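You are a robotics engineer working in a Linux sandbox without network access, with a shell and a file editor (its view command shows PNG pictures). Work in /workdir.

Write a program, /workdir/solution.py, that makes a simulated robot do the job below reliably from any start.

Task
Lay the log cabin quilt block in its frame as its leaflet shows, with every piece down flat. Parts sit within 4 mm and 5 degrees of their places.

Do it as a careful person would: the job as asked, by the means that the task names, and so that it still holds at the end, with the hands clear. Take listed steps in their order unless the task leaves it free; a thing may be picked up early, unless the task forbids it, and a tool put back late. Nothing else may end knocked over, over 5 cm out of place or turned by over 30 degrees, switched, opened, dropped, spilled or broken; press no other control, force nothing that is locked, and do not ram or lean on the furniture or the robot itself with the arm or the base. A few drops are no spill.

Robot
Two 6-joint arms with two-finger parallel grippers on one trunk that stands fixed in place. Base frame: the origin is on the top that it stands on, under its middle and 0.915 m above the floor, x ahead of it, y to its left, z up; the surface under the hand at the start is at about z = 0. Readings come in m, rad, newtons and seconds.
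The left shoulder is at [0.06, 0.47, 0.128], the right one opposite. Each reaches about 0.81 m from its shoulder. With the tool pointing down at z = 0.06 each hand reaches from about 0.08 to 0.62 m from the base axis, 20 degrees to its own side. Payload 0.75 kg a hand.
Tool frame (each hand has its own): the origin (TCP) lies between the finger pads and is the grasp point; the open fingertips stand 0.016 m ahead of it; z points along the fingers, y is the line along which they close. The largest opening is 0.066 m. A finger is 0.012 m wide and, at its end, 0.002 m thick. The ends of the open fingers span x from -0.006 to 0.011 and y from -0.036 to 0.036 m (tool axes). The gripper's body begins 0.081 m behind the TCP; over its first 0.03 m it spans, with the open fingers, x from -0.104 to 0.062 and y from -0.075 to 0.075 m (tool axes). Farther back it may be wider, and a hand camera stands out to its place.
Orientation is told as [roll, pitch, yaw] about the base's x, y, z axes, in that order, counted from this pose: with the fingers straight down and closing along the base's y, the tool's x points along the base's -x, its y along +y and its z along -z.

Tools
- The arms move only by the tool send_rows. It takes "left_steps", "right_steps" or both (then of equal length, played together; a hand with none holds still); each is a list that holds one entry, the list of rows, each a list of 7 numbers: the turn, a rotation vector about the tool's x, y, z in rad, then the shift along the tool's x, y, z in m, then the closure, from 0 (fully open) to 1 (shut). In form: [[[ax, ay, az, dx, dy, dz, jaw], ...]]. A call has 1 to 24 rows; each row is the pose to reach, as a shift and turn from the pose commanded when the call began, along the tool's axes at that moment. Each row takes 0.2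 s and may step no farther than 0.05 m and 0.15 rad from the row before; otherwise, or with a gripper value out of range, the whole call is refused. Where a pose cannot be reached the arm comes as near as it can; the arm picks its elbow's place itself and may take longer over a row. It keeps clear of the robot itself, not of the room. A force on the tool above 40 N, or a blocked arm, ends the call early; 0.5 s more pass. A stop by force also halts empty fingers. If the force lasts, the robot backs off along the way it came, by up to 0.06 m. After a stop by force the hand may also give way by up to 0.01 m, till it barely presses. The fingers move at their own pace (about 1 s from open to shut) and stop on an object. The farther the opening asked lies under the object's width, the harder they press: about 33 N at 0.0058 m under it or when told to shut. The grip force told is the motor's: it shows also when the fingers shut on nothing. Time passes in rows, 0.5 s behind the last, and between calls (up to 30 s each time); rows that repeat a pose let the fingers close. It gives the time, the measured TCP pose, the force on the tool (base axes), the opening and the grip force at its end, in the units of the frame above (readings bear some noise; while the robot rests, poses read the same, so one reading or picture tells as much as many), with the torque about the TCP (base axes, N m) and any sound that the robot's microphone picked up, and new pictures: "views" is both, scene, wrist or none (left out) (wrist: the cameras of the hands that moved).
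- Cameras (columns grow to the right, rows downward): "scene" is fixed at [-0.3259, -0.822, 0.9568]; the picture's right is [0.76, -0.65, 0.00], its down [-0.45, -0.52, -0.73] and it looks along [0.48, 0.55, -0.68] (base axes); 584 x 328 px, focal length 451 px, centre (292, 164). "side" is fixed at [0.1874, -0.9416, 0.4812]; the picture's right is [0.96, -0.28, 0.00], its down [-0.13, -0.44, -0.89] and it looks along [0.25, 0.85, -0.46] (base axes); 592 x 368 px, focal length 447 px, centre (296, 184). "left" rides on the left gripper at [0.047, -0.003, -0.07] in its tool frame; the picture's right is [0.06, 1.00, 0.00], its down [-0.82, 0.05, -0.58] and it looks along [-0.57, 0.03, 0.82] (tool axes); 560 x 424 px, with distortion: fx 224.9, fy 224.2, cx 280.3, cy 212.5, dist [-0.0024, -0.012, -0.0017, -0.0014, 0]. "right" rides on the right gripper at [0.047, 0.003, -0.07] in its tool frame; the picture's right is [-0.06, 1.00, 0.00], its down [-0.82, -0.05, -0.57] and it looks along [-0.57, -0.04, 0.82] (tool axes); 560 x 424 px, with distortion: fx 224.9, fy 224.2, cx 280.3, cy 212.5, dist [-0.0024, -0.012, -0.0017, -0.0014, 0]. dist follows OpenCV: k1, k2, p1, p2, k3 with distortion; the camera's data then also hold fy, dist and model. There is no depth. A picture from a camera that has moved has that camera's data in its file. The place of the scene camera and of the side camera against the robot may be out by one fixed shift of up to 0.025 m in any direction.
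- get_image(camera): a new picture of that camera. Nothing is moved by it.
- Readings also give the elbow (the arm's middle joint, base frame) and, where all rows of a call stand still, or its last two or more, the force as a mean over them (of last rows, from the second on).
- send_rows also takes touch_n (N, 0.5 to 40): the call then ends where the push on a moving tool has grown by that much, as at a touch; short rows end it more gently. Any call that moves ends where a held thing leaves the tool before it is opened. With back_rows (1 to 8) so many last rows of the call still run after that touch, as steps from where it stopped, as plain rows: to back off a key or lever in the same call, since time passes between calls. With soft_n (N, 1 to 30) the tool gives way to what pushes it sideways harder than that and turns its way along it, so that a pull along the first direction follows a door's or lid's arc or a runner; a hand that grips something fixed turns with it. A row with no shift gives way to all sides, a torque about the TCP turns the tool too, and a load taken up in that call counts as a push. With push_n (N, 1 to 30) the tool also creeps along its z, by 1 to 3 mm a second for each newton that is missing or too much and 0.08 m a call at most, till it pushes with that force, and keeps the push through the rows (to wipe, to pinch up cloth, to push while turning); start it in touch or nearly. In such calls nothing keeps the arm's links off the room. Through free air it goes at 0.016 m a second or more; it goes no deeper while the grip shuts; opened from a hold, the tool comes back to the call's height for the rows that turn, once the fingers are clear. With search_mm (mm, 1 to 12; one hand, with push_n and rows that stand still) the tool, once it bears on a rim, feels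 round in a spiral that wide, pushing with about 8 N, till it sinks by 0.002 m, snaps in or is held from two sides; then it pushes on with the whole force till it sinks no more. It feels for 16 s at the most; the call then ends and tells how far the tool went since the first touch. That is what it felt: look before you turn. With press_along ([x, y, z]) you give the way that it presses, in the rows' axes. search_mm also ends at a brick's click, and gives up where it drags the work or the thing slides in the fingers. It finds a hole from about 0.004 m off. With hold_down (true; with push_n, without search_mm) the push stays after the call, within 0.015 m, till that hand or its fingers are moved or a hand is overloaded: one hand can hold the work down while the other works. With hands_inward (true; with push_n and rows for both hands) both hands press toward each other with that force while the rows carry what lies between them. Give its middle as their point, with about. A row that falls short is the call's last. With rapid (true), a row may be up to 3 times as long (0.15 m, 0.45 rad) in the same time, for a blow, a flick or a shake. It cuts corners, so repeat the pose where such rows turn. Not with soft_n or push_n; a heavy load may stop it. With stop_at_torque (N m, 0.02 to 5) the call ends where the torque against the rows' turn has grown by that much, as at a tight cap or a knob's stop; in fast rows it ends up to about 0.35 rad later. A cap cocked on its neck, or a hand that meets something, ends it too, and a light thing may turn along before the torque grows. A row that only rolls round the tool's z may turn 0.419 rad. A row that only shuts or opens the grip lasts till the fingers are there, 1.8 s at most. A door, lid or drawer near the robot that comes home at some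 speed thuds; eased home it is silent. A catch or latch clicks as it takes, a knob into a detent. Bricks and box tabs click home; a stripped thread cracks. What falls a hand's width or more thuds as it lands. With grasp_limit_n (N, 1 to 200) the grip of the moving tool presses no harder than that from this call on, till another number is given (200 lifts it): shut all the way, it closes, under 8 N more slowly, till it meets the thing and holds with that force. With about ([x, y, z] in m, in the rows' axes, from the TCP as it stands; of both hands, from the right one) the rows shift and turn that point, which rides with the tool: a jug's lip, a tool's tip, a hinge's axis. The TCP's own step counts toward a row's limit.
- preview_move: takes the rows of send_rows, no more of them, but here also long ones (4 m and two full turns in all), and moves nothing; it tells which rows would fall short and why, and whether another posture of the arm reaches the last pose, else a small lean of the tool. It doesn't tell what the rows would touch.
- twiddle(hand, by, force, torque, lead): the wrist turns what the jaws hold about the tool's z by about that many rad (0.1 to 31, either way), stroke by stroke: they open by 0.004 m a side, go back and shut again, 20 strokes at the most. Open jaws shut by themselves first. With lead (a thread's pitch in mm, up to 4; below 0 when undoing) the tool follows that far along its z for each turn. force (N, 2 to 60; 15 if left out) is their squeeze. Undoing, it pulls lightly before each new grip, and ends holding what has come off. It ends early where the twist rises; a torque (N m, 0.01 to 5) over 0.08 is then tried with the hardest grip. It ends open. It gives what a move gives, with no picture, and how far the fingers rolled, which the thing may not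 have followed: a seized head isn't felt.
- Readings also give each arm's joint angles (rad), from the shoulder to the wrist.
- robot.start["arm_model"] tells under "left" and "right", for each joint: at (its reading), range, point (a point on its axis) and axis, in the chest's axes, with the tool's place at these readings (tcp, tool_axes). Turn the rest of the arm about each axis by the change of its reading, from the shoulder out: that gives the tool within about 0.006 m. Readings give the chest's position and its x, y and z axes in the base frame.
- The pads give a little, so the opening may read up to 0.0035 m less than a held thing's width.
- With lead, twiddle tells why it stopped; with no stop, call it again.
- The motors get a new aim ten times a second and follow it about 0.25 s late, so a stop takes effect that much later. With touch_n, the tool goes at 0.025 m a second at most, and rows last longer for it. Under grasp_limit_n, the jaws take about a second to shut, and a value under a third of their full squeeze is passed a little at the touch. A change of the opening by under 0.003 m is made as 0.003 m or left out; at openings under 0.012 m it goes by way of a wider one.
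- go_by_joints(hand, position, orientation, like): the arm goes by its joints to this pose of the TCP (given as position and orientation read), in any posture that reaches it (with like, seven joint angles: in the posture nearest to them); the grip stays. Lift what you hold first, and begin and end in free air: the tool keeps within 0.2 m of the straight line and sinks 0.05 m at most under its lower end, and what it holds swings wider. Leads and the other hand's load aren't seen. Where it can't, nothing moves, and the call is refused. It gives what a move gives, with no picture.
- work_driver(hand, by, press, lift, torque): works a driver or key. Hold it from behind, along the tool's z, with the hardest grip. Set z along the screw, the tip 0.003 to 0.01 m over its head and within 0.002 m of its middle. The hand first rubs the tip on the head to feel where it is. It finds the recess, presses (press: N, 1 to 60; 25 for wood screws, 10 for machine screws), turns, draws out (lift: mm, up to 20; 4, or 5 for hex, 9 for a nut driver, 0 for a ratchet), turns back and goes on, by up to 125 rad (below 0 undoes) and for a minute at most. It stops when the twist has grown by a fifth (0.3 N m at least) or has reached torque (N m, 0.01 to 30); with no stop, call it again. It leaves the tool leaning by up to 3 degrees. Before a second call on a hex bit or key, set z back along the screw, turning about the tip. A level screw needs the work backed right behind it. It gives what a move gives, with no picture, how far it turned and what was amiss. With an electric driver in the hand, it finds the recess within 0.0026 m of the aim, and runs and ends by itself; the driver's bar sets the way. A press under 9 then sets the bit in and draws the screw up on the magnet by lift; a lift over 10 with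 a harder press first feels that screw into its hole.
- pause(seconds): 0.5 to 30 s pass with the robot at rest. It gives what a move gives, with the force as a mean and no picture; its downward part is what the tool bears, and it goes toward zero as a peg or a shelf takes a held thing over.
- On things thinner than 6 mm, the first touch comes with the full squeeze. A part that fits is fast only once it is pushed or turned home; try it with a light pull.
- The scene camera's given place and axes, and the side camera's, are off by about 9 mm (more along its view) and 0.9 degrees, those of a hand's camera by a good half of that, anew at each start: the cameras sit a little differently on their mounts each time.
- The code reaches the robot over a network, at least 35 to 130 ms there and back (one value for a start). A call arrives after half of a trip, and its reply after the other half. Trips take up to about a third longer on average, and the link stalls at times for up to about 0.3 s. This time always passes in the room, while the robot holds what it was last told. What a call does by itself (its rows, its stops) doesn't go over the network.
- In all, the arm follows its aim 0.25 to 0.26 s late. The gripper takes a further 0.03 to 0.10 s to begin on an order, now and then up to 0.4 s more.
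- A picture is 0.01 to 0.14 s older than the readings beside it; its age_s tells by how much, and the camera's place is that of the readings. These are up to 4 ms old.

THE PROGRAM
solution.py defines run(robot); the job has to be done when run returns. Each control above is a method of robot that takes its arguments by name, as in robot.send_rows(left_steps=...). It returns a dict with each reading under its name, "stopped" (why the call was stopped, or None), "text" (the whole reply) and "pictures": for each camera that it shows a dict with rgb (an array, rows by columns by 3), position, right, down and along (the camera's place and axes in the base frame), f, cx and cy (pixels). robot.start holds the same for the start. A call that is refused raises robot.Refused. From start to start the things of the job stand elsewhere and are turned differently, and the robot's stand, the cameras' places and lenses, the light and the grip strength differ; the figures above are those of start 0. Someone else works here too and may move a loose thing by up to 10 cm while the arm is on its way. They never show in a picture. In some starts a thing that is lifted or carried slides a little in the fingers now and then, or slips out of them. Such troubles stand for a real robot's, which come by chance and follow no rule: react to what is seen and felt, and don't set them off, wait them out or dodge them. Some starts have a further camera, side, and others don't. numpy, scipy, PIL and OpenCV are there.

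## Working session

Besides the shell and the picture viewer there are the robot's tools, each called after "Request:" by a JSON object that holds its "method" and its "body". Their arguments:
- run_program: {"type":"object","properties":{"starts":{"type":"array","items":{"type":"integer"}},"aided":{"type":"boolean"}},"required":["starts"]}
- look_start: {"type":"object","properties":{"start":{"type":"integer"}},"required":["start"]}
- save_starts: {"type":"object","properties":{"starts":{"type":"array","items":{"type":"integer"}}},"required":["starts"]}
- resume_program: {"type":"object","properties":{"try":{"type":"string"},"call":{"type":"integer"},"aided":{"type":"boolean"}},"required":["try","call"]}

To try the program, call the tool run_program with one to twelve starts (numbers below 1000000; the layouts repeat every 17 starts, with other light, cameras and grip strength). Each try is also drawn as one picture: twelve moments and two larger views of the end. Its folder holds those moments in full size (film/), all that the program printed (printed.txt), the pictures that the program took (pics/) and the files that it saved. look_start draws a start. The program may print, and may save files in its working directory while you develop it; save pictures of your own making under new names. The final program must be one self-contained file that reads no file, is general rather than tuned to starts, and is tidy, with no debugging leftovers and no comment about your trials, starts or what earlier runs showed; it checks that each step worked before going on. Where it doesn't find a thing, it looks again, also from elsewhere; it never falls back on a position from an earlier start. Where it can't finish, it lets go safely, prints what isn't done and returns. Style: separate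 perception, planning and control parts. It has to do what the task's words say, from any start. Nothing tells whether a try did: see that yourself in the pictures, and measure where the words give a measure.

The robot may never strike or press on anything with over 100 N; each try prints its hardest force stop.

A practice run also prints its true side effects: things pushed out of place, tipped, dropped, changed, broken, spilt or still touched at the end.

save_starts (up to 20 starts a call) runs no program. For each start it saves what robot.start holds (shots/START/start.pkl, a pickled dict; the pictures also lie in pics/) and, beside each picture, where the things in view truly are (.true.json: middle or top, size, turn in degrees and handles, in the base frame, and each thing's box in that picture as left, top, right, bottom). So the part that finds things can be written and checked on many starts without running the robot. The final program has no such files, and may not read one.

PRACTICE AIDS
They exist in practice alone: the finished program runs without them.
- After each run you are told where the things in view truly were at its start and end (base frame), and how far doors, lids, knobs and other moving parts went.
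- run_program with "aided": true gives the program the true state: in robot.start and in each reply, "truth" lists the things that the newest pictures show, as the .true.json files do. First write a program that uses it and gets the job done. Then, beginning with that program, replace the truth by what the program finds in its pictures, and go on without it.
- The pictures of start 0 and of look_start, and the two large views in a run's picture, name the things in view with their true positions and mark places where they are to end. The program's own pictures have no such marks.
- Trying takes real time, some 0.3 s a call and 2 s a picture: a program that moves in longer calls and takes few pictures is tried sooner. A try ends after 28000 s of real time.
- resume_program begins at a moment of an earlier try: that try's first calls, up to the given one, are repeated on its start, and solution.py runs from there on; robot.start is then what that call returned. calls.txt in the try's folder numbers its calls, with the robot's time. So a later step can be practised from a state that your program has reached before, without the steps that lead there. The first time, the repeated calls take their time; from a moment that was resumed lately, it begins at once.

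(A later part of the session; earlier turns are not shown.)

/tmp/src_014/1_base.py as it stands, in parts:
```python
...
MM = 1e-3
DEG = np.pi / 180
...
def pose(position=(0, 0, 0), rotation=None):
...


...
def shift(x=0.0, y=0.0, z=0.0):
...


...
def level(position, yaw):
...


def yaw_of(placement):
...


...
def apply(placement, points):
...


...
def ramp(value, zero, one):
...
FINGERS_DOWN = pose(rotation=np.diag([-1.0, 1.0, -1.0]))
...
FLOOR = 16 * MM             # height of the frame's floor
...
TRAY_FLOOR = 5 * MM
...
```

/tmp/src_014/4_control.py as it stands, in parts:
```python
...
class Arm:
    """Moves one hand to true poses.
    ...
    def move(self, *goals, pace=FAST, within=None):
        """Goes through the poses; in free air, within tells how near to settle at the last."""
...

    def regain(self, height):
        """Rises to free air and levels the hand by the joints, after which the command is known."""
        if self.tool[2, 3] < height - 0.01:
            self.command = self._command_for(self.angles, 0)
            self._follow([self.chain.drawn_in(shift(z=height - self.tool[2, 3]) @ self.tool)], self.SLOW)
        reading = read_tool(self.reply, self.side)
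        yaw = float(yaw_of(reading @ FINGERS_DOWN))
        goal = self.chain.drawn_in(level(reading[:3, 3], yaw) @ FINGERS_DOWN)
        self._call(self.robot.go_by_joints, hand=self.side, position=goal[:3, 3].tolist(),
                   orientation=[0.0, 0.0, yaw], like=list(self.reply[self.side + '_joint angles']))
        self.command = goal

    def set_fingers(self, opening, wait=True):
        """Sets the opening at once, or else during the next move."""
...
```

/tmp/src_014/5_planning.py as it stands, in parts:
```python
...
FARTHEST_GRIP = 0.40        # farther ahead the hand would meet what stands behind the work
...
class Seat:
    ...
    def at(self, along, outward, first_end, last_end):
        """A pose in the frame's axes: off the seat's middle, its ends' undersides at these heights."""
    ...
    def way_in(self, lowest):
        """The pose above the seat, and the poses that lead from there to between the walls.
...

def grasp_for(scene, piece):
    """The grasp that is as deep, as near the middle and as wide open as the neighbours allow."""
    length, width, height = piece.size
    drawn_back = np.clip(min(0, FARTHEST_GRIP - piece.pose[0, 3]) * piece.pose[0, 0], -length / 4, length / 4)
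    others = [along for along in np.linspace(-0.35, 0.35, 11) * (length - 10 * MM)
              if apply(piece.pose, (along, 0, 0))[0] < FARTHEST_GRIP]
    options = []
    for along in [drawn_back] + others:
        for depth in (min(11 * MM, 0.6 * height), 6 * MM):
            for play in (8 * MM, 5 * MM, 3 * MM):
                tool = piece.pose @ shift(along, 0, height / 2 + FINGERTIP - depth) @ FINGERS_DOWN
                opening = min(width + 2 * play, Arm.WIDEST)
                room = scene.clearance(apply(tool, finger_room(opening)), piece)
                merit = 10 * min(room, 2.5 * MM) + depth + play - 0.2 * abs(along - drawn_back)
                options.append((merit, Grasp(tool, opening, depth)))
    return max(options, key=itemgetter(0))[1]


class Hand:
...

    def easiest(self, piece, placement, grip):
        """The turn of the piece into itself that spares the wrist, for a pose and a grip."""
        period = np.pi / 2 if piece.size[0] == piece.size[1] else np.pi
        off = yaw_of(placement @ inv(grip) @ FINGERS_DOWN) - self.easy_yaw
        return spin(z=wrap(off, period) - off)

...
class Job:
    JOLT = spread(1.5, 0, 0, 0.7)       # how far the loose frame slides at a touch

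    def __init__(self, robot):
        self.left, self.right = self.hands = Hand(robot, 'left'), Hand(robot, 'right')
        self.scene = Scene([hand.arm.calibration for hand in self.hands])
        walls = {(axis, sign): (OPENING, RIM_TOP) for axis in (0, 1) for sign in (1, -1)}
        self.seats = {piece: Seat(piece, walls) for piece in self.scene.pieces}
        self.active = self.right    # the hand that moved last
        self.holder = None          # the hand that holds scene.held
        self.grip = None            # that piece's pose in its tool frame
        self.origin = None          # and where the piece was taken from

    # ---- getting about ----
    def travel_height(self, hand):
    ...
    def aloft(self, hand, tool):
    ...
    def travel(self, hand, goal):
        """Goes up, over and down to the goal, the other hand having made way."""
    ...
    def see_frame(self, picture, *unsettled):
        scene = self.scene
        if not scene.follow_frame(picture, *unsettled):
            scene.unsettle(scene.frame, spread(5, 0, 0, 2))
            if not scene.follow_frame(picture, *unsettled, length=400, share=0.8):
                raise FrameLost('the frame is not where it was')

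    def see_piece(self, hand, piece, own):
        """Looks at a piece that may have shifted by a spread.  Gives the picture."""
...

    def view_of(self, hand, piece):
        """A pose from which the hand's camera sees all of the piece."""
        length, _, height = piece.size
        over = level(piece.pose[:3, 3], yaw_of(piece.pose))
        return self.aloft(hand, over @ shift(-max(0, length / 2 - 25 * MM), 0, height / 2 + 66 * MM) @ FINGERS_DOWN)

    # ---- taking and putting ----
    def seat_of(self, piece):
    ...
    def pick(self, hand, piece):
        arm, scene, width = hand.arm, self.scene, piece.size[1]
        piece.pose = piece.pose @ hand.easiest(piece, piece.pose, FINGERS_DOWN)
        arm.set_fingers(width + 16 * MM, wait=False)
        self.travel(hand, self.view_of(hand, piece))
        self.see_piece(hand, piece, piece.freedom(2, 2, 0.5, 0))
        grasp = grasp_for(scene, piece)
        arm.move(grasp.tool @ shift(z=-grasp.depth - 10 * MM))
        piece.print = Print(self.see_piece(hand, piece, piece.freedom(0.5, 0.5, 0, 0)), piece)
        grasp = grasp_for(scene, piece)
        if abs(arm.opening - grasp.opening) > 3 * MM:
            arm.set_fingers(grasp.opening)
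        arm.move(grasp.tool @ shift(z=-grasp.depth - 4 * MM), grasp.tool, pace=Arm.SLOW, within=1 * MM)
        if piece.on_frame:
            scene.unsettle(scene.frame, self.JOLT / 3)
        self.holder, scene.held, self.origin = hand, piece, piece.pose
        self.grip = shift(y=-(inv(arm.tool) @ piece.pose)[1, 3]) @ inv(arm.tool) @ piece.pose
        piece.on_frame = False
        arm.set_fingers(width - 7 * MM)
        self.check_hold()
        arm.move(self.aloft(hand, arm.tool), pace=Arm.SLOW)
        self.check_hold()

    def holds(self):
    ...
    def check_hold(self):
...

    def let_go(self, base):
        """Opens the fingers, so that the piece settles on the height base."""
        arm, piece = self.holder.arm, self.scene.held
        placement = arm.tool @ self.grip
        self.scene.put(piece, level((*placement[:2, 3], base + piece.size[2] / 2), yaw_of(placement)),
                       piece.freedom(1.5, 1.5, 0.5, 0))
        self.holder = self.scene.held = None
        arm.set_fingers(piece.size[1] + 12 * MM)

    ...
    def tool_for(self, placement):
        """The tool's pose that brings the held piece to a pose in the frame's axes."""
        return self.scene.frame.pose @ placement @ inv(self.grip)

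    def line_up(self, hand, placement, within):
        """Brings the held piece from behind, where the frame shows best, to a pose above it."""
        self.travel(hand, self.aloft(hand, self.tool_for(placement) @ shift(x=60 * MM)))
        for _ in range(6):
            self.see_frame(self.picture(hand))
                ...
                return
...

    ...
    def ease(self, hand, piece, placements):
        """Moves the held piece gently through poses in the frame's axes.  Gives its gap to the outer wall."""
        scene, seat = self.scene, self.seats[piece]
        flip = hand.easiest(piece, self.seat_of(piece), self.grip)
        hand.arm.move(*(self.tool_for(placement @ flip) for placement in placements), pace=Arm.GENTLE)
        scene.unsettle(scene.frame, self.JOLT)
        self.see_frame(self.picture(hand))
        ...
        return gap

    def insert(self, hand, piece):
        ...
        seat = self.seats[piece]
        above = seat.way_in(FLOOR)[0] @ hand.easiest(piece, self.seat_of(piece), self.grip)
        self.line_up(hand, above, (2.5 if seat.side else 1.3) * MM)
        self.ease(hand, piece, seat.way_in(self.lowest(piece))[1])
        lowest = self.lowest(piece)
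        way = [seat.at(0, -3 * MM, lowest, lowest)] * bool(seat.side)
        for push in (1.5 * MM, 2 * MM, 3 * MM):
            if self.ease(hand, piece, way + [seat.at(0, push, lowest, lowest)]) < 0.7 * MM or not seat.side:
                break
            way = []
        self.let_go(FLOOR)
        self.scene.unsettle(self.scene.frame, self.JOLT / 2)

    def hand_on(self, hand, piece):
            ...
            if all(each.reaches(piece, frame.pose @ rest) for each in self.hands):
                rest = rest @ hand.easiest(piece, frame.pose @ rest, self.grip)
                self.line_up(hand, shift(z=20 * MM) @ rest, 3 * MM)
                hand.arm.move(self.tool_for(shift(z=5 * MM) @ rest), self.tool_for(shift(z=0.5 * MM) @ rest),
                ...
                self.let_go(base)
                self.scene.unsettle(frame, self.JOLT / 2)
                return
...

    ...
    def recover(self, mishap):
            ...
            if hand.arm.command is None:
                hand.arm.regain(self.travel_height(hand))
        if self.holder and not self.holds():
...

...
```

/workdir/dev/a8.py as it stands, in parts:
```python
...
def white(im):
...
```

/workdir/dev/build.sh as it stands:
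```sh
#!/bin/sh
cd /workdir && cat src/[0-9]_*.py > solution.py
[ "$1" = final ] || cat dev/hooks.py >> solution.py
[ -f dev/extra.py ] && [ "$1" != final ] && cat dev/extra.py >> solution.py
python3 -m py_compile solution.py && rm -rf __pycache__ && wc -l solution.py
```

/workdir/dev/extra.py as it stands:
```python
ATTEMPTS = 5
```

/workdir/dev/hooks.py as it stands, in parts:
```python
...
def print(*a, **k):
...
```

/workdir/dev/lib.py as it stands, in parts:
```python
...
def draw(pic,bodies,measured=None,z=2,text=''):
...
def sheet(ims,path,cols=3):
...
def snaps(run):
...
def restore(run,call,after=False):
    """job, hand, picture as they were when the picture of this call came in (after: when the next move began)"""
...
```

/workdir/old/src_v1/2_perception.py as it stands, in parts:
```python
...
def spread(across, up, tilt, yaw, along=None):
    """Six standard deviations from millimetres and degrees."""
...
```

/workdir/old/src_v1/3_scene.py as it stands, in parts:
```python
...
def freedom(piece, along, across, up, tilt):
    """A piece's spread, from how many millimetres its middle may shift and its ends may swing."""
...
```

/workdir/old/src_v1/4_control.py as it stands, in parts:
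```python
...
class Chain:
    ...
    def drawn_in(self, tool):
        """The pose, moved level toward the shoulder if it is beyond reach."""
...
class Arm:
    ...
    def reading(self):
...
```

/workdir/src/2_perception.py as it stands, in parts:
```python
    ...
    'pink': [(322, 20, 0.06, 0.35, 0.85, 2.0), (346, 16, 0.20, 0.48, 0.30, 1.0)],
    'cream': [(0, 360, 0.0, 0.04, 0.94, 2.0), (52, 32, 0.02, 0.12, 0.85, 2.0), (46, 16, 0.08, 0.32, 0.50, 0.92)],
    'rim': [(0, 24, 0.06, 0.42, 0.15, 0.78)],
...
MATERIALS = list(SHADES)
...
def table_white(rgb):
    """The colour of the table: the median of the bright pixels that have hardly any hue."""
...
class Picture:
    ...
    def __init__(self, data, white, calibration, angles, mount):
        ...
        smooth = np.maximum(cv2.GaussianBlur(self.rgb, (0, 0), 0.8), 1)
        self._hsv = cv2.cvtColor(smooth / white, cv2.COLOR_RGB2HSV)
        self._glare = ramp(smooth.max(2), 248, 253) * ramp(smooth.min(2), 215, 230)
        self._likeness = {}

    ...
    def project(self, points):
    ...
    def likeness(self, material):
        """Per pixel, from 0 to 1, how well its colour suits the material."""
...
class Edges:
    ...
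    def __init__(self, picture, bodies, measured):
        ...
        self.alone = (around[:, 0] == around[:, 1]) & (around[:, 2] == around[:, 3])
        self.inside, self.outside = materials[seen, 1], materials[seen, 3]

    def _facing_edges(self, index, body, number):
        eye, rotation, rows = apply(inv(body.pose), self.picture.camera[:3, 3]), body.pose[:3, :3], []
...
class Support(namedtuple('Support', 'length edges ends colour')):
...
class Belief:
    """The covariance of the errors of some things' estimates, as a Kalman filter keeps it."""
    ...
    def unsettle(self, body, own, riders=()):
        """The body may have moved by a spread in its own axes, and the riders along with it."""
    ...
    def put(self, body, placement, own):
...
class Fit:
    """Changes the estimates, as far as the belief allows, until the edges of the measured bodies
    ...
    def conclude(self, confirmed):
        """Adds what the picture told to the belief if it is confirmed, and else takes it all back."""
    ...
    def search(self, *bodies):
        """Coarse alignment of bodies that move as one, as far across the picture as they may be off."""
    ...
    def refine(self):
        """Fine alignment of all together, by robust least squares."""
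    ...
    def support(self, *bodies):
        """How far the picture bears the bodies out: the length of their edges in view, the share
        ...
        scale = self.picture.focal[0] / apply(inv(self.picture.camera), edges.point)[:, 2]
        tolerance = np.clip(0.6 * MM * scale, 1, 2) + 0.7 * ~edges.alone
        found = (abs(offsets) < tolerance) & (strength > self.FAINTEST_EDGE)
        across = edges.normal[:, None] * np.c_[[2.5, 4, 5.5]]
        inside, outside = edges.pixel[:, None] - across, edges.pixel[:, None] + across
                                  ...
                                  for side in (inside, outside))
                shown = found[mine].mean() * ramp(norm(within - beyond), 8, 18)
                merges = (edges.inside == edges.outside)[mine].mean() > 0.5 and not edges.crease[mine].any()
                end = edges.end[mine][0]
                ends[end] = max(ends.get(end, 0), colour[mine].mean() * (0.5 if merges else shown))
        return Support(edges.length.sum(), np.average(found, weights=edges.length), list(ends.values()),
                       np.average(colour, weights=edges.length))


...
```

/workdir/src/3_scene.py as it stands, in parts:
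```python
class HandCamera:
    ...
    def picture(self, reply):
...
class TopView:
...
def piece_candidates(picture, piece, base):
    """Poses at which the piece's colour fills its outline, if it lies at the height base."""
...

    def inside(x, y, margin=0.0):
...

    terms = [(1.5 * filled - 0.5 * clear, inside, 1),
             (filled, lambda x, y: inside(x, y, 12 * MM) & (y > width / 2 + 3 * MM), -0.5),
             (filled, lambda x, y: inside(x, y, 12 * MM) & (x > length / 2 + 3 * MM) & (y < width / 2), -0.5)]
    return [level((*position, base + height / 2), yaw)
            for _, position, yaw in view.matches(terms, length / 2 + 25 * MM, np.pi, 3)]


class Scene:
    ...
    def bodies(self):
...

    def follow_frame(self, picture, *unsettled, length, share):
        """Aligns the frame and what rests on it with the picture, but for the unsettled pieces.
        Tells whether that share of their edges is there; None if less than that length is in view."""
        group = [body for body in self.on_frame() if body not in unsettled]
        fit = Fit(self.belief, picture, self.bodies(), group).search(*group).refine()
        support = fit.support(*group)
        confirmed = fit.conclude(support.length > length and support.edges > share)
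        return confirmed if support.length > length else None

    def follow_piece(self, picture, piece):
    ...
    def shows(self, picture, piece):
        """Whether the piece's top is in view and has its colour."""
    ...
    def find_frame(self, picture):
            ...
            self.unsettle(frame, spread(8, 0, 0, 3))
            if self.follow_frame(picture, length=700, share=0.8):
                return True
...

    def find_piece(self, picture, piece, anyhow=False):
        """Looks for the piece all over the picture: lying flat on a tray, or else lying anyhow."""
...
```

View /workdir/v/o.jpg

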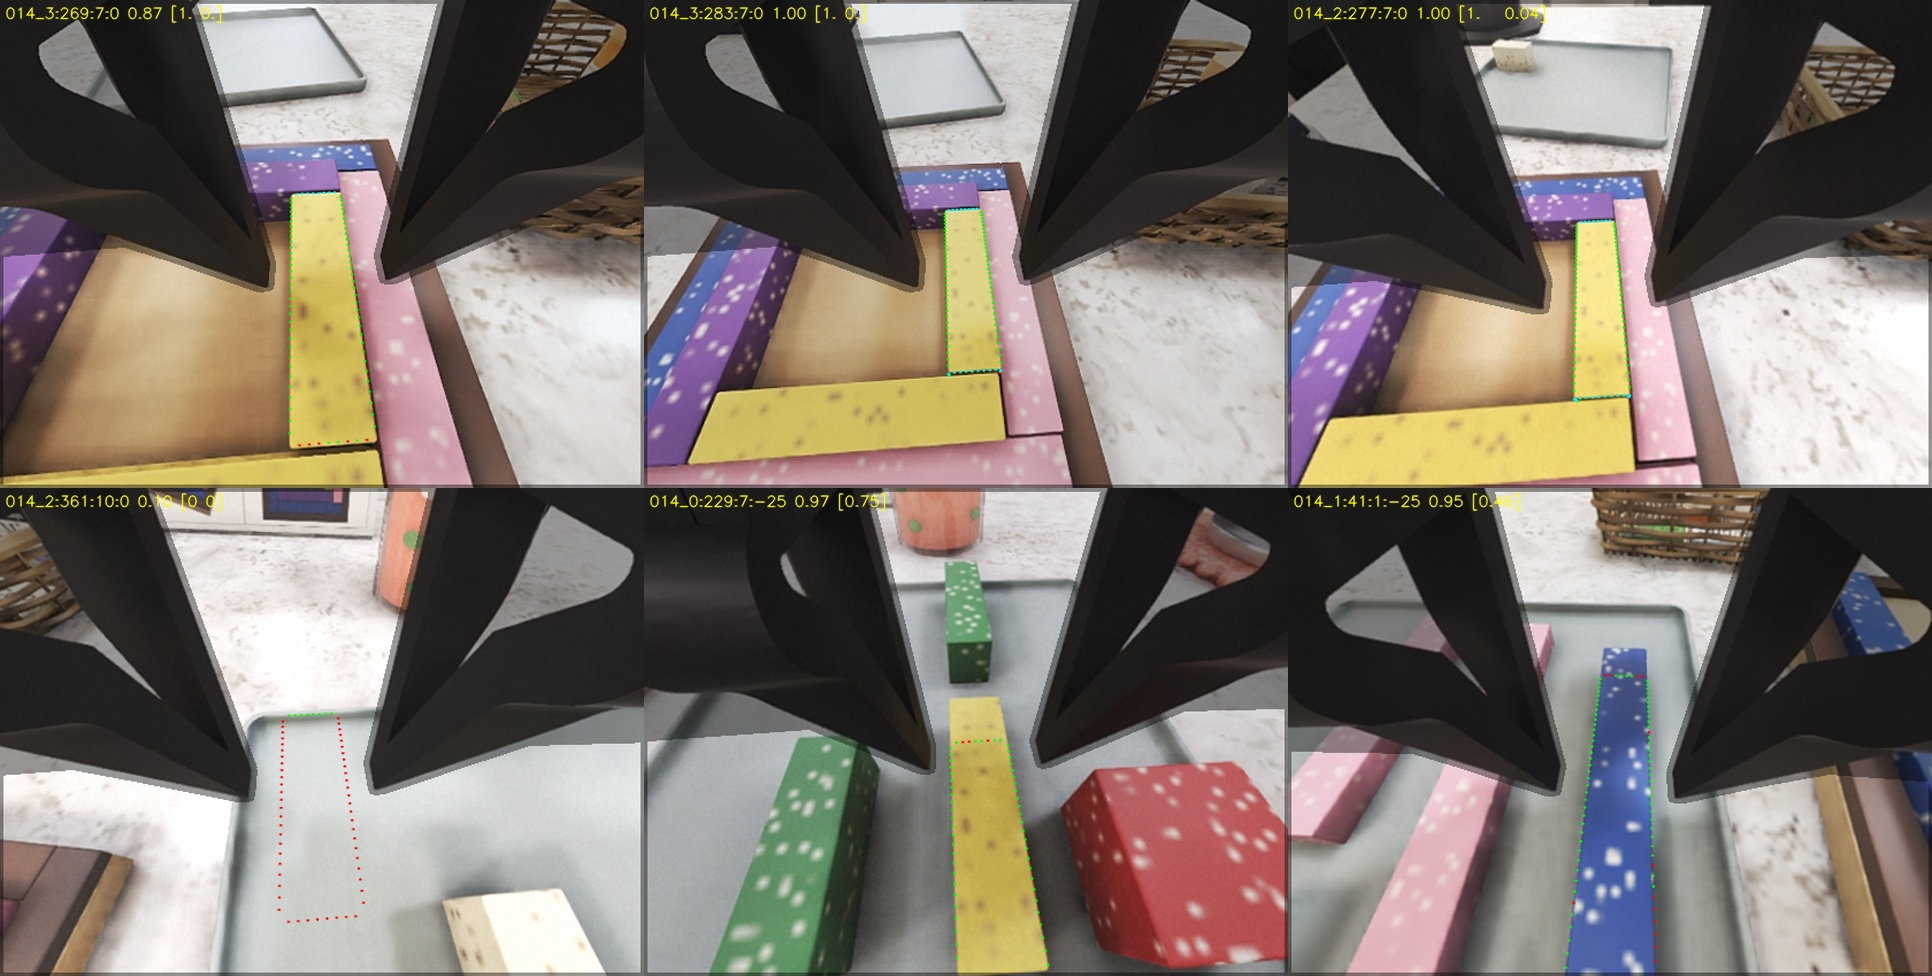

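```bash
cd /workdir && cat > dev/sub.py <<'E'
def sub(path,pairs):
    path='/workdir/src/'+path if '/' not in path else path
    s=open(path).read()
    for a,b in pairs:
        assert s.count(a)==1,(path,a,s.count(a))
        s=s.replace(a,b)
    open(path,'w').write(s)
E
python3 - <<'E'
exec(open('/workdir/dev/sub.py').read())
sub('2_perception.py',[
("""        self.inside, self.outside = materials[seen, 1], materials[seen, 3]
""","""        self.inside, self.outside = materials[seen, 1], materials[seen, 3]
        self.merges = (self.inside == self.outside) & (around[:, 3] // (6 * len(MATERIALS)) != self.owner)
"""),
("""                shown = found[mine].mean() * ramp(norm(within - beyond), 8, 18)
                merges = (edges.inside == edges.outside)[mine].mean() > 0.5 and not edges.crease[mine].any()
                end = edges.end[mine][0]
                ends[end] = max(ends.get(end, 0), colour[mine].mean() * (0.5 if merges else shown))
""","""                shown = max(found[mine].mean() * ramp(norm(within - beyond), 8, 18), 0.7 * edges.merges[mine].mean())
                end = edges.end[mine][0]
                ends[end] = max(ends.get(end, 0), colour[mine].mean() * shown)
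"""),
])
sub('3_scene.py',[
("""    def follow_frame(self, picture, *unsettled, length, share):
        \"\"\"Aligns the frame and what rests on it with the picture, but for the unsettled pieces.
        Tells whether that share of their edges is there; None if less than that length is in view.\"\"\"
""","""    def follow_frame(self, picture, *unsettled, anew=False):
        \"\"\"Aligns the frame and what rests on it, but for the unsettled pieces, with the picture.
        Tells whether they are there: anew the picture has to prove that, else only not to gainsay it.\"\"\"
"""),
("""        confirmed = fit.conclude(support.length > length and support.edges > share)
        return confirmed if support.length > length else None
""","""        in_view = support.length > (500 if anew else 200)
        return fit.conclude(in_view and support.edges > (0.78 if anew else 0.5)) or not (in_view or anew)
"""),
("self.follow_frame(picture, length=700, share=0.8)","self.follow_frame(picture, anew=True)"),
])
sub('4_control.py',[
("""    def regain(self, height):
        \"\"\"Rises to free air and levels the hand by the joints, after which the command is known.\"\"\"
""","""    def regain(self, height, yaws):
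        \"\"\"Rises to free air and levels the hand by the joints, within a range of yaws.  After that
        the command is known.\"\"\"
"""),
("""        yaw = float(yaw_of(reading @ FINGERS_DOWN))
        goal = self.chain.drawn_in(level(reading[:3, 3], yaw) @ FINGERS_DOWN)
""","""        yaw = float(np.clip(yaw_of(reading @ FINGERS_DOWN), *yaws))
        goal = self.chain.drawn_in(level(reading[:3, 3] + (0, 0, 10 * MM), yaw) @ FINGERS_DOWN)
"""),
])
sub('5_planning.py',[
("""def grasp_for(scene, piece):
    \"\"\"The grasp that is as deep, as near the middle and as wide open as the neighbours allow.\"\"\"
    length, width, height = piece.size
    drawn_back = np.clip(min(0, FARTHEST_GRIP - piece.pose[0, 3]) * piece.pose[0, 0], -length / 4, length / 4)
    others = [along for along in np.linspace(-0.35, 0.35, 11) * (length - 10 * MM)
              if apply(piece.pose, (along, 0, 0))[0] < FARTHEST_GRIP]
""","""def grasp_for(scene, piece, flip):
    \"\"\"The grasp that is as deep, as near the middle and as wide open as the neighbours allow.\"\"\"
    (length, width, height), placement = piece.size, piece.pose @ flip
    drawn_back = np.clip(min(0, FARTHEST_GRIP - placement[0, 3]) * placement[0, 0], -length / 4, length / 4)
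    others = [along for along in np.linspace(-0.35, 0.35, 11) * (length - 10 * MM)
              if apply(placement, (along, 0, 0))[0] < FARTHEST_GRIP]
"""),
("tool = piece.pose @ shift(along, 0, height / 2","tool = placement @ shift(along, 0, height / 2"),
("""    def easiest(self, piece, placement, grip):""","""    def easiest(self, piece, placement, grip=FINGERS_DOWN):"""),
("JOLT = spread(1.5, 0, 0, 0.7) ","JOLT = spread(0.8, 0, 0, 0.4) "),
("""        self.origin = None          # and where the piece was taken from
""","""        self.origin = None          # where it was taken from
        self.flip = None            # and which way round it is to be put down
"""),
("if not scene.follow_frame(picture, *unsettled, length=400, share=0.8):","if not scene.follow_frame(picture, *unsettled, anew=True):"),
("""    def view_of(self, hand, piece):
        \"\"\"A pose from which the hand's camera sees all of the piece.\"\"\"
        length, _, height = piece.size
        over = level(piece.pose[:3, 3], yaw_of(piece.pose))
        return self.aloft(hand, over @ shift(-max(0, length / 2 - 25 * MM), 0, height / 2 + 66 * MM) @ FINGERS_DOWN)
""","""    def look_over(self, hand, piece, own):
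        \"\"\"Looks at the piece from where all of it shows.  Gives the way round that the hand faces it.\"\"\"
        (length, _, height), flip = piece.size, hand.easiest(piece, piece.pose)
        over = level(piece.pose[:3, 3], yaw_of(piece.pose @ flip))
        view = over @ shift(-max(0, length / 2 - 25 * MM), 0, height / 2 + 66 * MM) @ FINGERS_DOWN
        self.travel(hand, self.aloft(hand, view))
        self.see_piece(hand, piece, own)
        return flip
"""),
("""        piece.pose = piece.pose @ hand.easiest(piece, piece.pose, FINGERS_DOWN)
        arm.set_fingers(width + 16 * MM, wait=False)
        self.travel(hand, self.view_of(hand, piece))
        self.see_piece(hand, piece, piece.freedom(2, 2, 0.5, 0))
        grasp = grasp_for(scene, piece)
""","""        arm.set_fingers(width + 16 * MM, wait=False)
        flip = self.look_over(hand, piece, piece.freedom(2, 2, 0.5, 0))
        grasp = grasp_for(scene, piece, flip)
"""),
("""        grasp = grasp_for(scene, piece)
        if abs""","""        grasp = grasp_for(scene, piece, flip)
        if abs"""),
("""            scene.unsettle(scene.frame, self.JOLT / 3)
        self.holder, scene.held, self.origin = hand, piece, piece.pose
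        self.grip = shift(y=-(inv(arm.tool) @ piece.pose)[1, 3]) @ inv(arm.tool) @ piece.pose
        piece.on_frame = False
        arm.set_fingers(width - 7 * MM)
        self.check_hold()
        arm.move(self.aloft(hand, arm.tool), pace=Arm.SLOW)
        self.check_hold()
""","""        self.origin = piece.pose
        self.take(hand, piece)
        arm.move(self.aloft(hand, arm.tool), pace=Arm.SLOW)
        self.check_hold()

    def take(self, hand, piece):
        \"\"\"Shuts the fingers on the piece, which brings it into their middle.\"\"\"
        grip = inv(hand.arm.tool) @ piece.pose
        self.holder, self.scene.held, self.grip = hand, piece, shift(y=-grip[1, 3]) @ grip
        piece.on_frame = False
        hand.arm.set_fingers(piece.size[1] - 7 * MM)
        self.check_hold()
""".replace("        self.origin","            scene.unsettle(scene.frame, self.JOLT / 2)\n        self.origin",1)),
("""    def let_go(self, base):""","""    def let_go(self, base, play=6 * MM):"""),
("arm.set_fingers(piece.size[1] + 12 * MM)","arm.set_fingers(piece.size[1] + 2 * play)"),
("return self.scene.frame.pose @ placement @ inv(self.grip)","return self.scene.frame.pose @ placement @ self.flip @ inv(self.grip)"),
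("""        self.travel(hand, self.aloft(hand, self.tool_for(placement) @ shift(x=60 * MM)))
""","""        self.flip = hand.easiest(self.scene.held, self.scene.frame.pose @ placement, self.grip)
        self.travel(hand, self.aloft(hand, self.tool_for(placement) @ shift(x=60 * MM)))
"""),
("""        flip = hand.easiest(piece, self.seat_of(piece), self.grip)
        hand.arm.move(*(self.tool_for(placement @ flip) for placement in placements), pace=Arm.GENTLE)
""","""        hand.arm.move(*map(self.tool_for, placements), pace=Arm.GENTLE)
"""),
("""        above = seat.way_in(FLOOR)[0] @ hand.easiest(piece, self.seat_of(piece), self.grip)
        self.line_up(hand, above, (2.5 if seat.side else 1.3) * MM)
        self.ease(hand, piece, seat.way_in(self.lowest(piece))[1])
        lowest = self.lowest(piece)
        way = [seat.at(0, -3 * MM, lowest, lowest)] * bool(seat.side)
        for push in (1.5 * MM, 2 * MM, 3 * MM):
            if self.ease(hand, piece, way + [seat.at(0, push, lowest, lowest)]) < 0.7 * MM or not seat.side:
                break
            way = []
        self.let_go(FLOOR)
        self.scene.unsettle(self.scene.frame, self.JOLT / 2)
""","""        self.line_up(hand, seat.way_in(FLOOR)[0], (2.5 if seat.side else 1.3) * MM)
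        self.ease(hand, piece, seat.way_in(self.lowest(piece))[1])
        lowest = self.lowest(piece)
        hand.arm.move(self.tool_for(seat.at(0, -3 * MM, lowest, lowest)), pace=Arm.GENTLE)
        if seat.side:
            self.let_go(FLOOR, play=2 * MM)     # taken again higher up, it has no fall to make at the wall
            self.take(hand, piece)
            for push in (1.5 * MM, 2 * MM, 3 * MM):
                lowest = self.lowest(piece)
                if self.ease(hand, piece, [seat.at(0, push, lowest, lowest)]) < 0.7 * MM:
                    break
        self.let_go(FLOOR)
        self.scene.unsettle(self.scene.frame, self.JOLT)
"""),
("""                rest = rest @ hand.easiest(piece, frame.pose @ rest, self.grip)
""",""),
("self.scene.unsettle(frame, self.JOLT / 2)","self.scene.unsettle(frame, self.JOLT)"),
("""        self.travel(hand, self.view_of(hand, piece))
        self.see_piece(hand, piece, piece.freedom(0.5, 0.5, 2, 2))
""","""        self.look_over(hand, piece, piece.freedom(0.5, 0.5, 2, 2))
"""),
("hand.arm.regain(self.travel_height(hand))","hand.arm.regain(self.travel_height(hand), hand.easy_yaw + np.array([-90, 90]) * DEG)"),
])
E
grep -n "def pick" -A 32 src/5_planning.py; dev/build.sh
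```

```text
267:    def pick(self, hand, piece):
268-        arm, scene, width = hand.arm, self.scene, piece.size[1]
269-        arm.set_fingers(width + 16 * MM, wait=False)
270-        flip = self.look_over(hand, piece, piece.freedom(2, 2, 0.5, 0))
271-        grasp = grasp_for(scene, piece, flip)
272-        arm.move(grasp.tool @ shift(z=-grasp.depth - 10 * MM))
273-        piece.print = Print(self.see_piece(hand, piece, piece.freedom(0.5, 0.5, 0, 0)), piece)
274-        grasp = grasp_for(scene, piece, flip)
275-        if abs(arm.opening - grasp.opening) > 3 * MM:
276-            arm.set_fingers(grasp.opening)
277-        arm.move(grasp.tool @ shift(z=-grasp.depth - 4 * MM), grasp.tool, pace=Arm.SLOW, within=1 * MM)
278-        if piece.on_frame:
279-            scene.unsettle(scene.frame, self.JOLT / 2)
280-        self.origin = piece.pose
281-        self.take(hand, piece)
282-        arm.move(self.aloft(hand, arm.tool), pace=Arm.SLOW)
283-        self.check_hold()
284-
285-    def take(self, hand, piece):
286-        """Shuts the fingers on the piece, which brings it into their middle."""
287-        grip = inv(hand.arm.tool) @ piece.pose
288-        self.holder, self.scene.held, self.grip = hand, piece, shift(y=-grip[1, 3]) @ grip
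289-        piece.on_frame = False
290-        hand.arm.set_fingers(piece.size[1] - 7 * MM)
291-        self.check_hold()
292-
293-    def holds(self):
294-        return -4.5 * MM < self.holder.arm.opening - self.scene.held.size[1] < 2 * MM
295-
296-    def check_hold(self):
297-        if not self.holds():
298-            raise Mishap(f'the {self.scene.held.name} is not in the fingers')
299-
1750 solution.py
```

```bash
cd /workdir && python3 - <<'E'
exec(open('/workdir/dev/sub.py').read())
sub('5_planning.py',[
("""        if seat.side:
            self.let_go(FLOOR, play=2 * MM)     # taken again higher up, it has no fall to make at the wall
            self.take(hand, piece)
            for push in (1.5 * MM, 2 * MM, 3 * MM):
                lowest = self.lowest(piece)
                if self.ease(hand, piece, [seat.at(0, push, lowest, lowest)]) < 0.7 * MM:
                    break
""","""        if seat.side and lowest > FLOOR + 1.5 * MM:
            self.let_go(FLOOR, play=2 * MM)     # taken again higher up, it has no fall to make at the wall
            self.take(hand, piece)
        for push in (1.5 * MM, 2 * MM, 3 * MM):
            lowest = self.lowest(piece)
            if self.ease(hand, piece, [seat.at(0, push, lowest, lowest)]) < 0.7 * MM or not seat.side:
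                break
"""),])
E
cat > dev/e8.py <<'E'
exec(open('/workdir/dev/lib.py').read())
# the survey's finds against the truth
def truth(st):
    T={}
    for f in glob.glob(f'/workdir/shots/{st%17}/pics/*.true.json'):
        d=json.load(open(f))
        for t in d.get('things',d): T[t['name']]=t
    return T
for run in sys.argv[1:]:
    rb,ss=snaps(run); T=truth(int(run.split('start')[1]))
    for h in (1,0):
        c=[c for c,a in sorted(ss) if not a and ss[c,a]['hand']==h][1]
        job,hand,pic=restore(run,c); sc=job.scene; t=time.time(); out=[]
        for p in sc.pieces:
            mine=(T[p.name]['centre'][1]>0)==(h==0)
            if p.pose is None or mine:
                ok=sc.find_piece(pic,p)
                if ok: out.append(int(norm(p.pose[:2,3]-T[p.name]['centre'][:2])/MM))
                elif mine: out.append('MISSED '+p.name)
        print(run,h,out,round(time.time()-t,1),flush=True)
E
export OMP_NUM_THREADS=1; python3 dev/e8.py 014_start0 014_start1 014_start3 > /tmp/a.txt & python3 dev/e8.py 014_start2 014_start4 014_start10 > /tmp/b.txt; wait; cat /tmp/a.txt /tmp/b.txt; dev/build.sh
```

```text
014_start0 1 [3, 2, 2, 'MISSED short yellow log', 2, 1, 3, 1] 10.1
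014_start0 0 [2, 2, 2, 4, 1] 4.0
014_start1 1 [7, 'MISSED short purple log', 'MISSED long yellow log', 'MISSED short yellow log', 8, 'MISSED short green log', 'MISSED long cream log', 'MISSED red hearth square'] 8.7
014_start1 0 [6, 3, 1, 4, 6] 6.2
014_start3 1 ['MISSED long purple log', 'MISSED short purple log', 20, 'MISSED short yellow log', 20, 13, 22, 13] 10.6
014_start3 0 [6, 6, 3, 4, 4] 5.7
014_start2 1 [5, 3, 5, 3, 5, 3, 5, 4] 9.6
014_start2 0 [0, 1, 1, 2, 1] 4.9
014_start4 1 ['MISSED long purple log', 'MISSED short purple log', 1, 'MISSED short yellow log', 3, 4, 2, 7] 9.6
014_start4 0 [5, 7, 7, 6, 'MISSED short cream log'] 3.7
014_start10 1 [7, 8, 9, 7, 9, 'MISSED short green log', 'MISSED long cream log', 6] 9.3
014_start10 0 [6, 5, 3, 6, 2] 4.4
1750 solution.py
```

```bash
cd /workdir && cat > dev/e9.py <<'E'
exec(open('/workdir/dev/lib.py').read())
ims=[]
for a in sys.argv[1:]:
    run,h=a.split(':'); run=run.replace('_','_start'); h=int(h); rb,ss=snaps(run)
    c=[c for c,a in sorted(ss) if not a and ss[c,a]['hand']==h][1]
    job,hand,pic=restore(run,c); sc=job.scene
    for p in sc.pieces:
        if p.pose is None: sc.find_piece(pic,p)
    ims.append(draw(pic,sc.bodies(),z=1.15,text=a))
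sheet(ims,'v/o.jpg',3)
E
OMP_NUM_THREADS=1 python3 dev/e9.py 014_0:1 014_1:1 014_3:1 014_4:1 014_10:1 014_4:0
```

```text
(no output)
```

View /workdir/v/o.jpg

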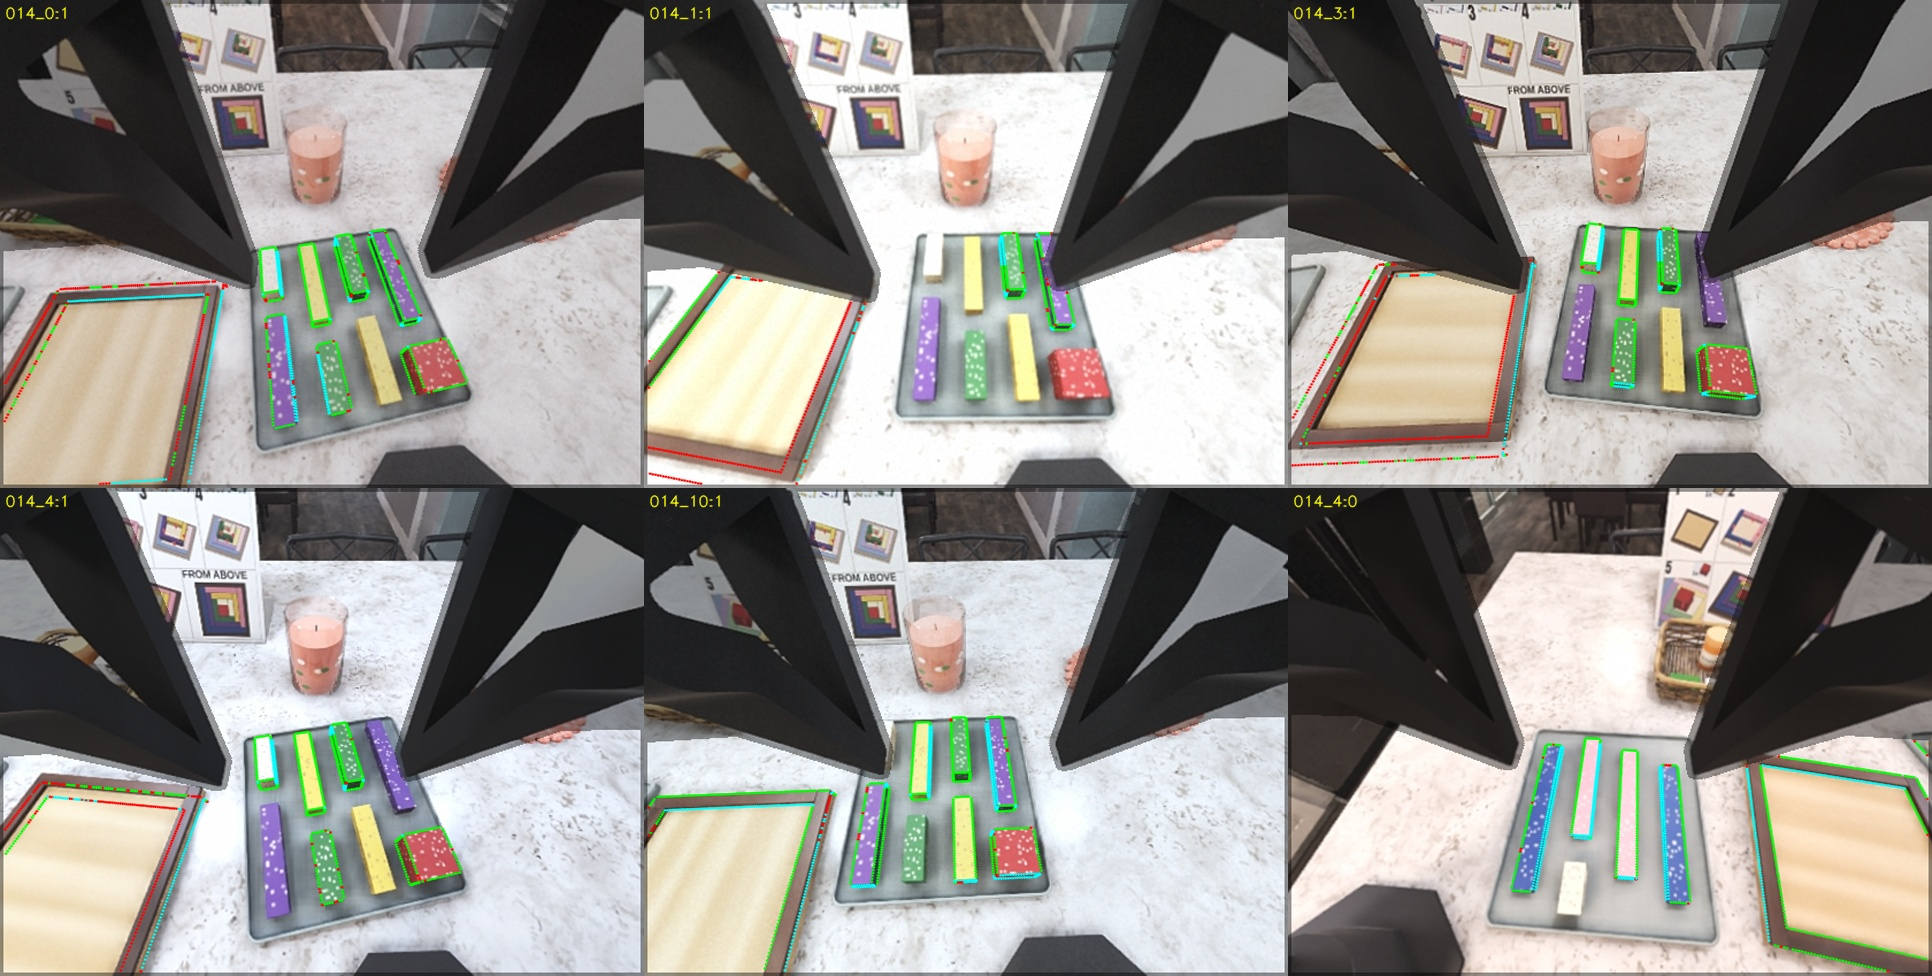

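```bash
cd /workdir && cat > dev/e10.py <<'E'
exec(open('/workdir/dev/lib.py').read())
ims=[]
for a in sys.argv[1:]:
    run,h,i=a.split(':'); run=run.replace('_','_start'); h=int(h); rb,ss=snaps(run)
    c=[c for c,a in sorted(ss) if not a and ss[c,a]['hand']==h][1]
    job,hand,pic=restore(run,c); sc=job.scene; piece=sc.pieces[int(i)]
    for k,cand in enumerate(piece_candidates(pic,piece,TRAY_FLOOR)):
        alone = Belief([piece]).put(piece, cand, piece.freedom(6, 5, 6, 0))
        fit = Fit(alone, pic, [piece], [piece]).search(piece).refine(); s=fit.support(piece)
        print(a,k,cand[:3,3]/MM,piece.pose[:3,3]/MM,round(s.length),round(s.edges,2),round(s.colour,2),np.round(s.ends,2))
        if k==0:
            im=draw(pic,[piece],z=6); p=(pic.extent-pic.project(piece.pose[:3,3]))*6
            ims.append(cv2.getRectSubPix(im,(300,700),tuple(map(float,p))))
sheet(ims,'v/o.jpg',6)
E
OMP_NUM_THREADS=1 python3 dev/e10.py 014_0:1:7 014_1:1:5 014_1:1:12 014_4:1:4 014_10:1:9 014_4:0:11
```

```text
014_0:1:7 0 [ 254.708 -432.147   16.5  ] [ 254.429 -432.866   16.04 ] 255 0.78 1.0 [1. 1.]
014_0:1:7 1 [ 374.708 -357.147   16.5  ] [ 373.908 -356.261   20.624] 150 0.81 1.0 [1. 0.]
014_0:1:7 2 [ 353.708 -360.147   16.5  ] [ 351.49  -359.326   18.944] 157 0.92 0.99 [0. 1.]
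014_1:1:5 0 [ 282.79  -323.796   16.5  ] [ 285.372 -324.802   14.706] 307 0.71 0.99 [0.98 1.  ]
014_1:1:5 1 [ 357.79  -518.796   16.5  ] [ 359.693 -512.163   11.389] 191 0.91 0.98 [1.]
014_1:1:12 0 [ 237.79  -500.796   24.5  ] [ 236.112 -501.12    32.129] 251 0.78 0.84 [0.74 0.75]
014_4:1:4 0 [ 379.29  -481.649   16.5  ] [ 378.766 -482.924   16.281] 262 0.91 0.98 [0. 1.]
014_4:1:4 1 [ 250.29  -316.649   16.5  ] [ 247.317 -317.519   14.71 ] 387 0.79 0.78 [1. 0.]
014_4:1:4 2 [ 268.29  -313.649   16.5  ] [ 271.073 -313.449    9.855] 352 0.87 0.86 [0. 1.]
014_10:1:9 0 [ 258.663 -309.668   20.5  ] [ 258.903 -309.818   19.289] 220 0.74 0.99 [0.75 1.  ]
014_10:1:9 1 [ 390.663 -372.668   20.5  ] [ 390.836 -371.083   17.372] 123 0.91 1.0 [0.13 1.  ]
014_10:1:9 2 [ 408.663 -372.668   20.5  ] [ 411.216 -370.769   23.372] 120 0.87 1.0 [1.   0.62]
014_4:0:11 0 [ 376.588 -166.812   20.5  ] [ 375.569 -170.323   25.072] 147 0.42 0.95 [0.88]
014_4:0:11 1 [112.588 322.188  20.5  ] [118.902 324.273  20.016] 210 0.31 0.98 [0.   0.75]
014_4:0:11 2 [ 379.588 -133.812   20.5  ] [ 380.484 -135.114   21.747] 111 0.41 1.0 [0.38]
```

View /workdir/v/o.jpg

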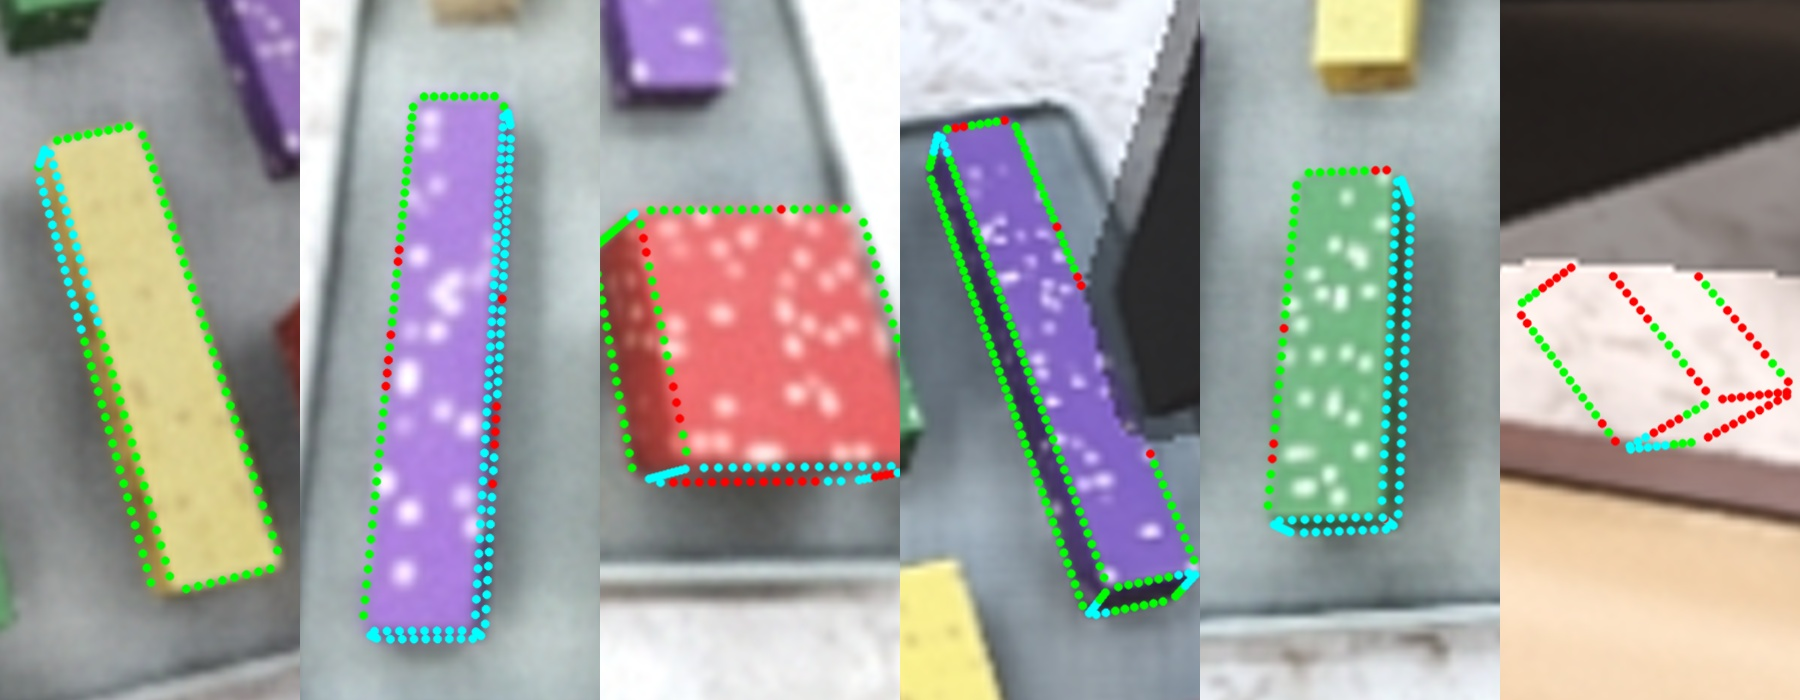

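```bash
cd /workdir && python3 - <<'E'
exec(open('/workdir/dev/sub.py').read())
sub('2_perception.py',[
("""        tolerance = np.clip(0.6 * MM * scale, 1, 2) + 0.7 * ~edges.alone
        found = (abs(offsets) < tolerance) & (strength > self.FAINTEST_EDGE)
""","""        tolerance = np.where(edges.alone, np.clip(0.6 * MM * scale, 1, 2), 3)
        found = (abs(offsets) < tolerance) & (strength > self.FAINTEST_EDGE)
        weights = edges.length * np.where(edges.alone, 1, 0.3)
"""),
("""        return Support(edges.length.sum(), np.average(found, weights=edges.length), list(ends.values()),
                       np.average(colour, weights=edges.length))
""","""        return Support(edges.length.sum(), np.average(found, weights=weights), list(ends.values()),
                       np.average(colour, weights=weights))
"""),
("""        self._hsv = cv2.cvtColor(smooth / white, cv2.COLOR_RGB2HSV)
""","""        exposure = np.clip(table_white(data['rgb']).mean() / white.mean(), 0.85, 1.15)
        self._hsv = cv2.cvtColor(np.float32(smooth / (white * exposure)), cv2.COLOR_RGB2HSV)
"""),
("(0, 360, 0.0, 0.04, 0.94, 2.0), (52, 32, 0.02, 0.12, 0.85, 2.0)","(0, 360, 0.0, 0.05, 1.02, 2.0), (52, 30, 0.025, 0.12, 0.85, 2.0)"),
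])
sub('3_scene.py',[
("""    terms = [(1.5 * filled - 0.5 * clear, inside, 1),
             (filled, lambda x, y: inside(x, y, 12 * MM) & (y > width / 2 + 3 * MM), -0.5),
             (filled, lambda x, y: inside(x, y, 12 * MM) & (x > length / 2 + 3 * MM) & (y < width / 2), -0.5)]
""","""    around = filled + 0.3 * (1 - clear)
    terms = [(1.5 * filled - 0.5 * clear, inside, 1),
             (around, lambda x, y: inside(x, y, 12 * MM) & (y > width / 2 + 3 * MM), -0.5),
             (around, lambda x, y: inside(x, y, 12 * MM) & (x > length / 2 + 3 * MM) & (y < width / 2), -0.5)]
"""),
])
E
cat > dev/e11.py <<'E'
exec(open('/workdir/dev/lib.py').read())
ims=[]
for run in sorted(os.listdir('runs')):
    if not run.startswith('014'): continue
    rb,ss=snaps(run)
    for h in (0,1):
        c=[c for c,a in sorted(ss) if not a and ss[c,a]['hand']==h][1]
        job,hand,pic=restore(run,c); ims.append(np.uint8(255*pic.likeness('cream')*pic.clear)[::-1,::-1][120:,60:500])
sheet(ims,'v/o.jpg',4)
E
export OMP_NUM_THREADS=1; python3 dev/e11.py; python3 dev/e8.py 014_start0 014_start1 014_start3 > /tmp/a.txt & python3 dev/e8.py 014_start2 014_start4 014_start10 > /tmp/b.txt; wait; cat /tmp/a.txt /tmp/b.txt
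```

```text
014_start0 1 [3, 2, 2, 1, 2, 1, 3, 1] 12.8
014_start0 0 [2, 2, 2, 4, 1] 5.2
014_start1 1 [7, 4, 'MISSED long yellow log', 'MISSED short yellow log', 8, 2, 'MISSED long cream log', 4] 12.3
014_start1 0 [6, 3, 1, 4, 6] 5.5
014_start3 1 ['MISSED long purple log', 16, 20, 13, 20, 13, 'MISSED long cream log', 13] 10.3
014_start3 0 [6, 6, 3, 4, 4] 6.0
014_start2 1 [5, 3, 5, 3, 5, 3, 5, 4] 12.4
014_start2 0 [0, 1, 1, 2, 1] 5.6
014_start4 1 ['MISSED long purple log', 4, 1, 6, 3, 4, 2, 7] 12.7
014_start4 0 [5, 7, 7, 6, 4] 3.9
014_start10 1 [7, 8, 9, 7, 9, 7, 'MISSED long cream log', 6] 11.4
014_start10 0 [6, 5, 3, 6, 2] 4.4
```

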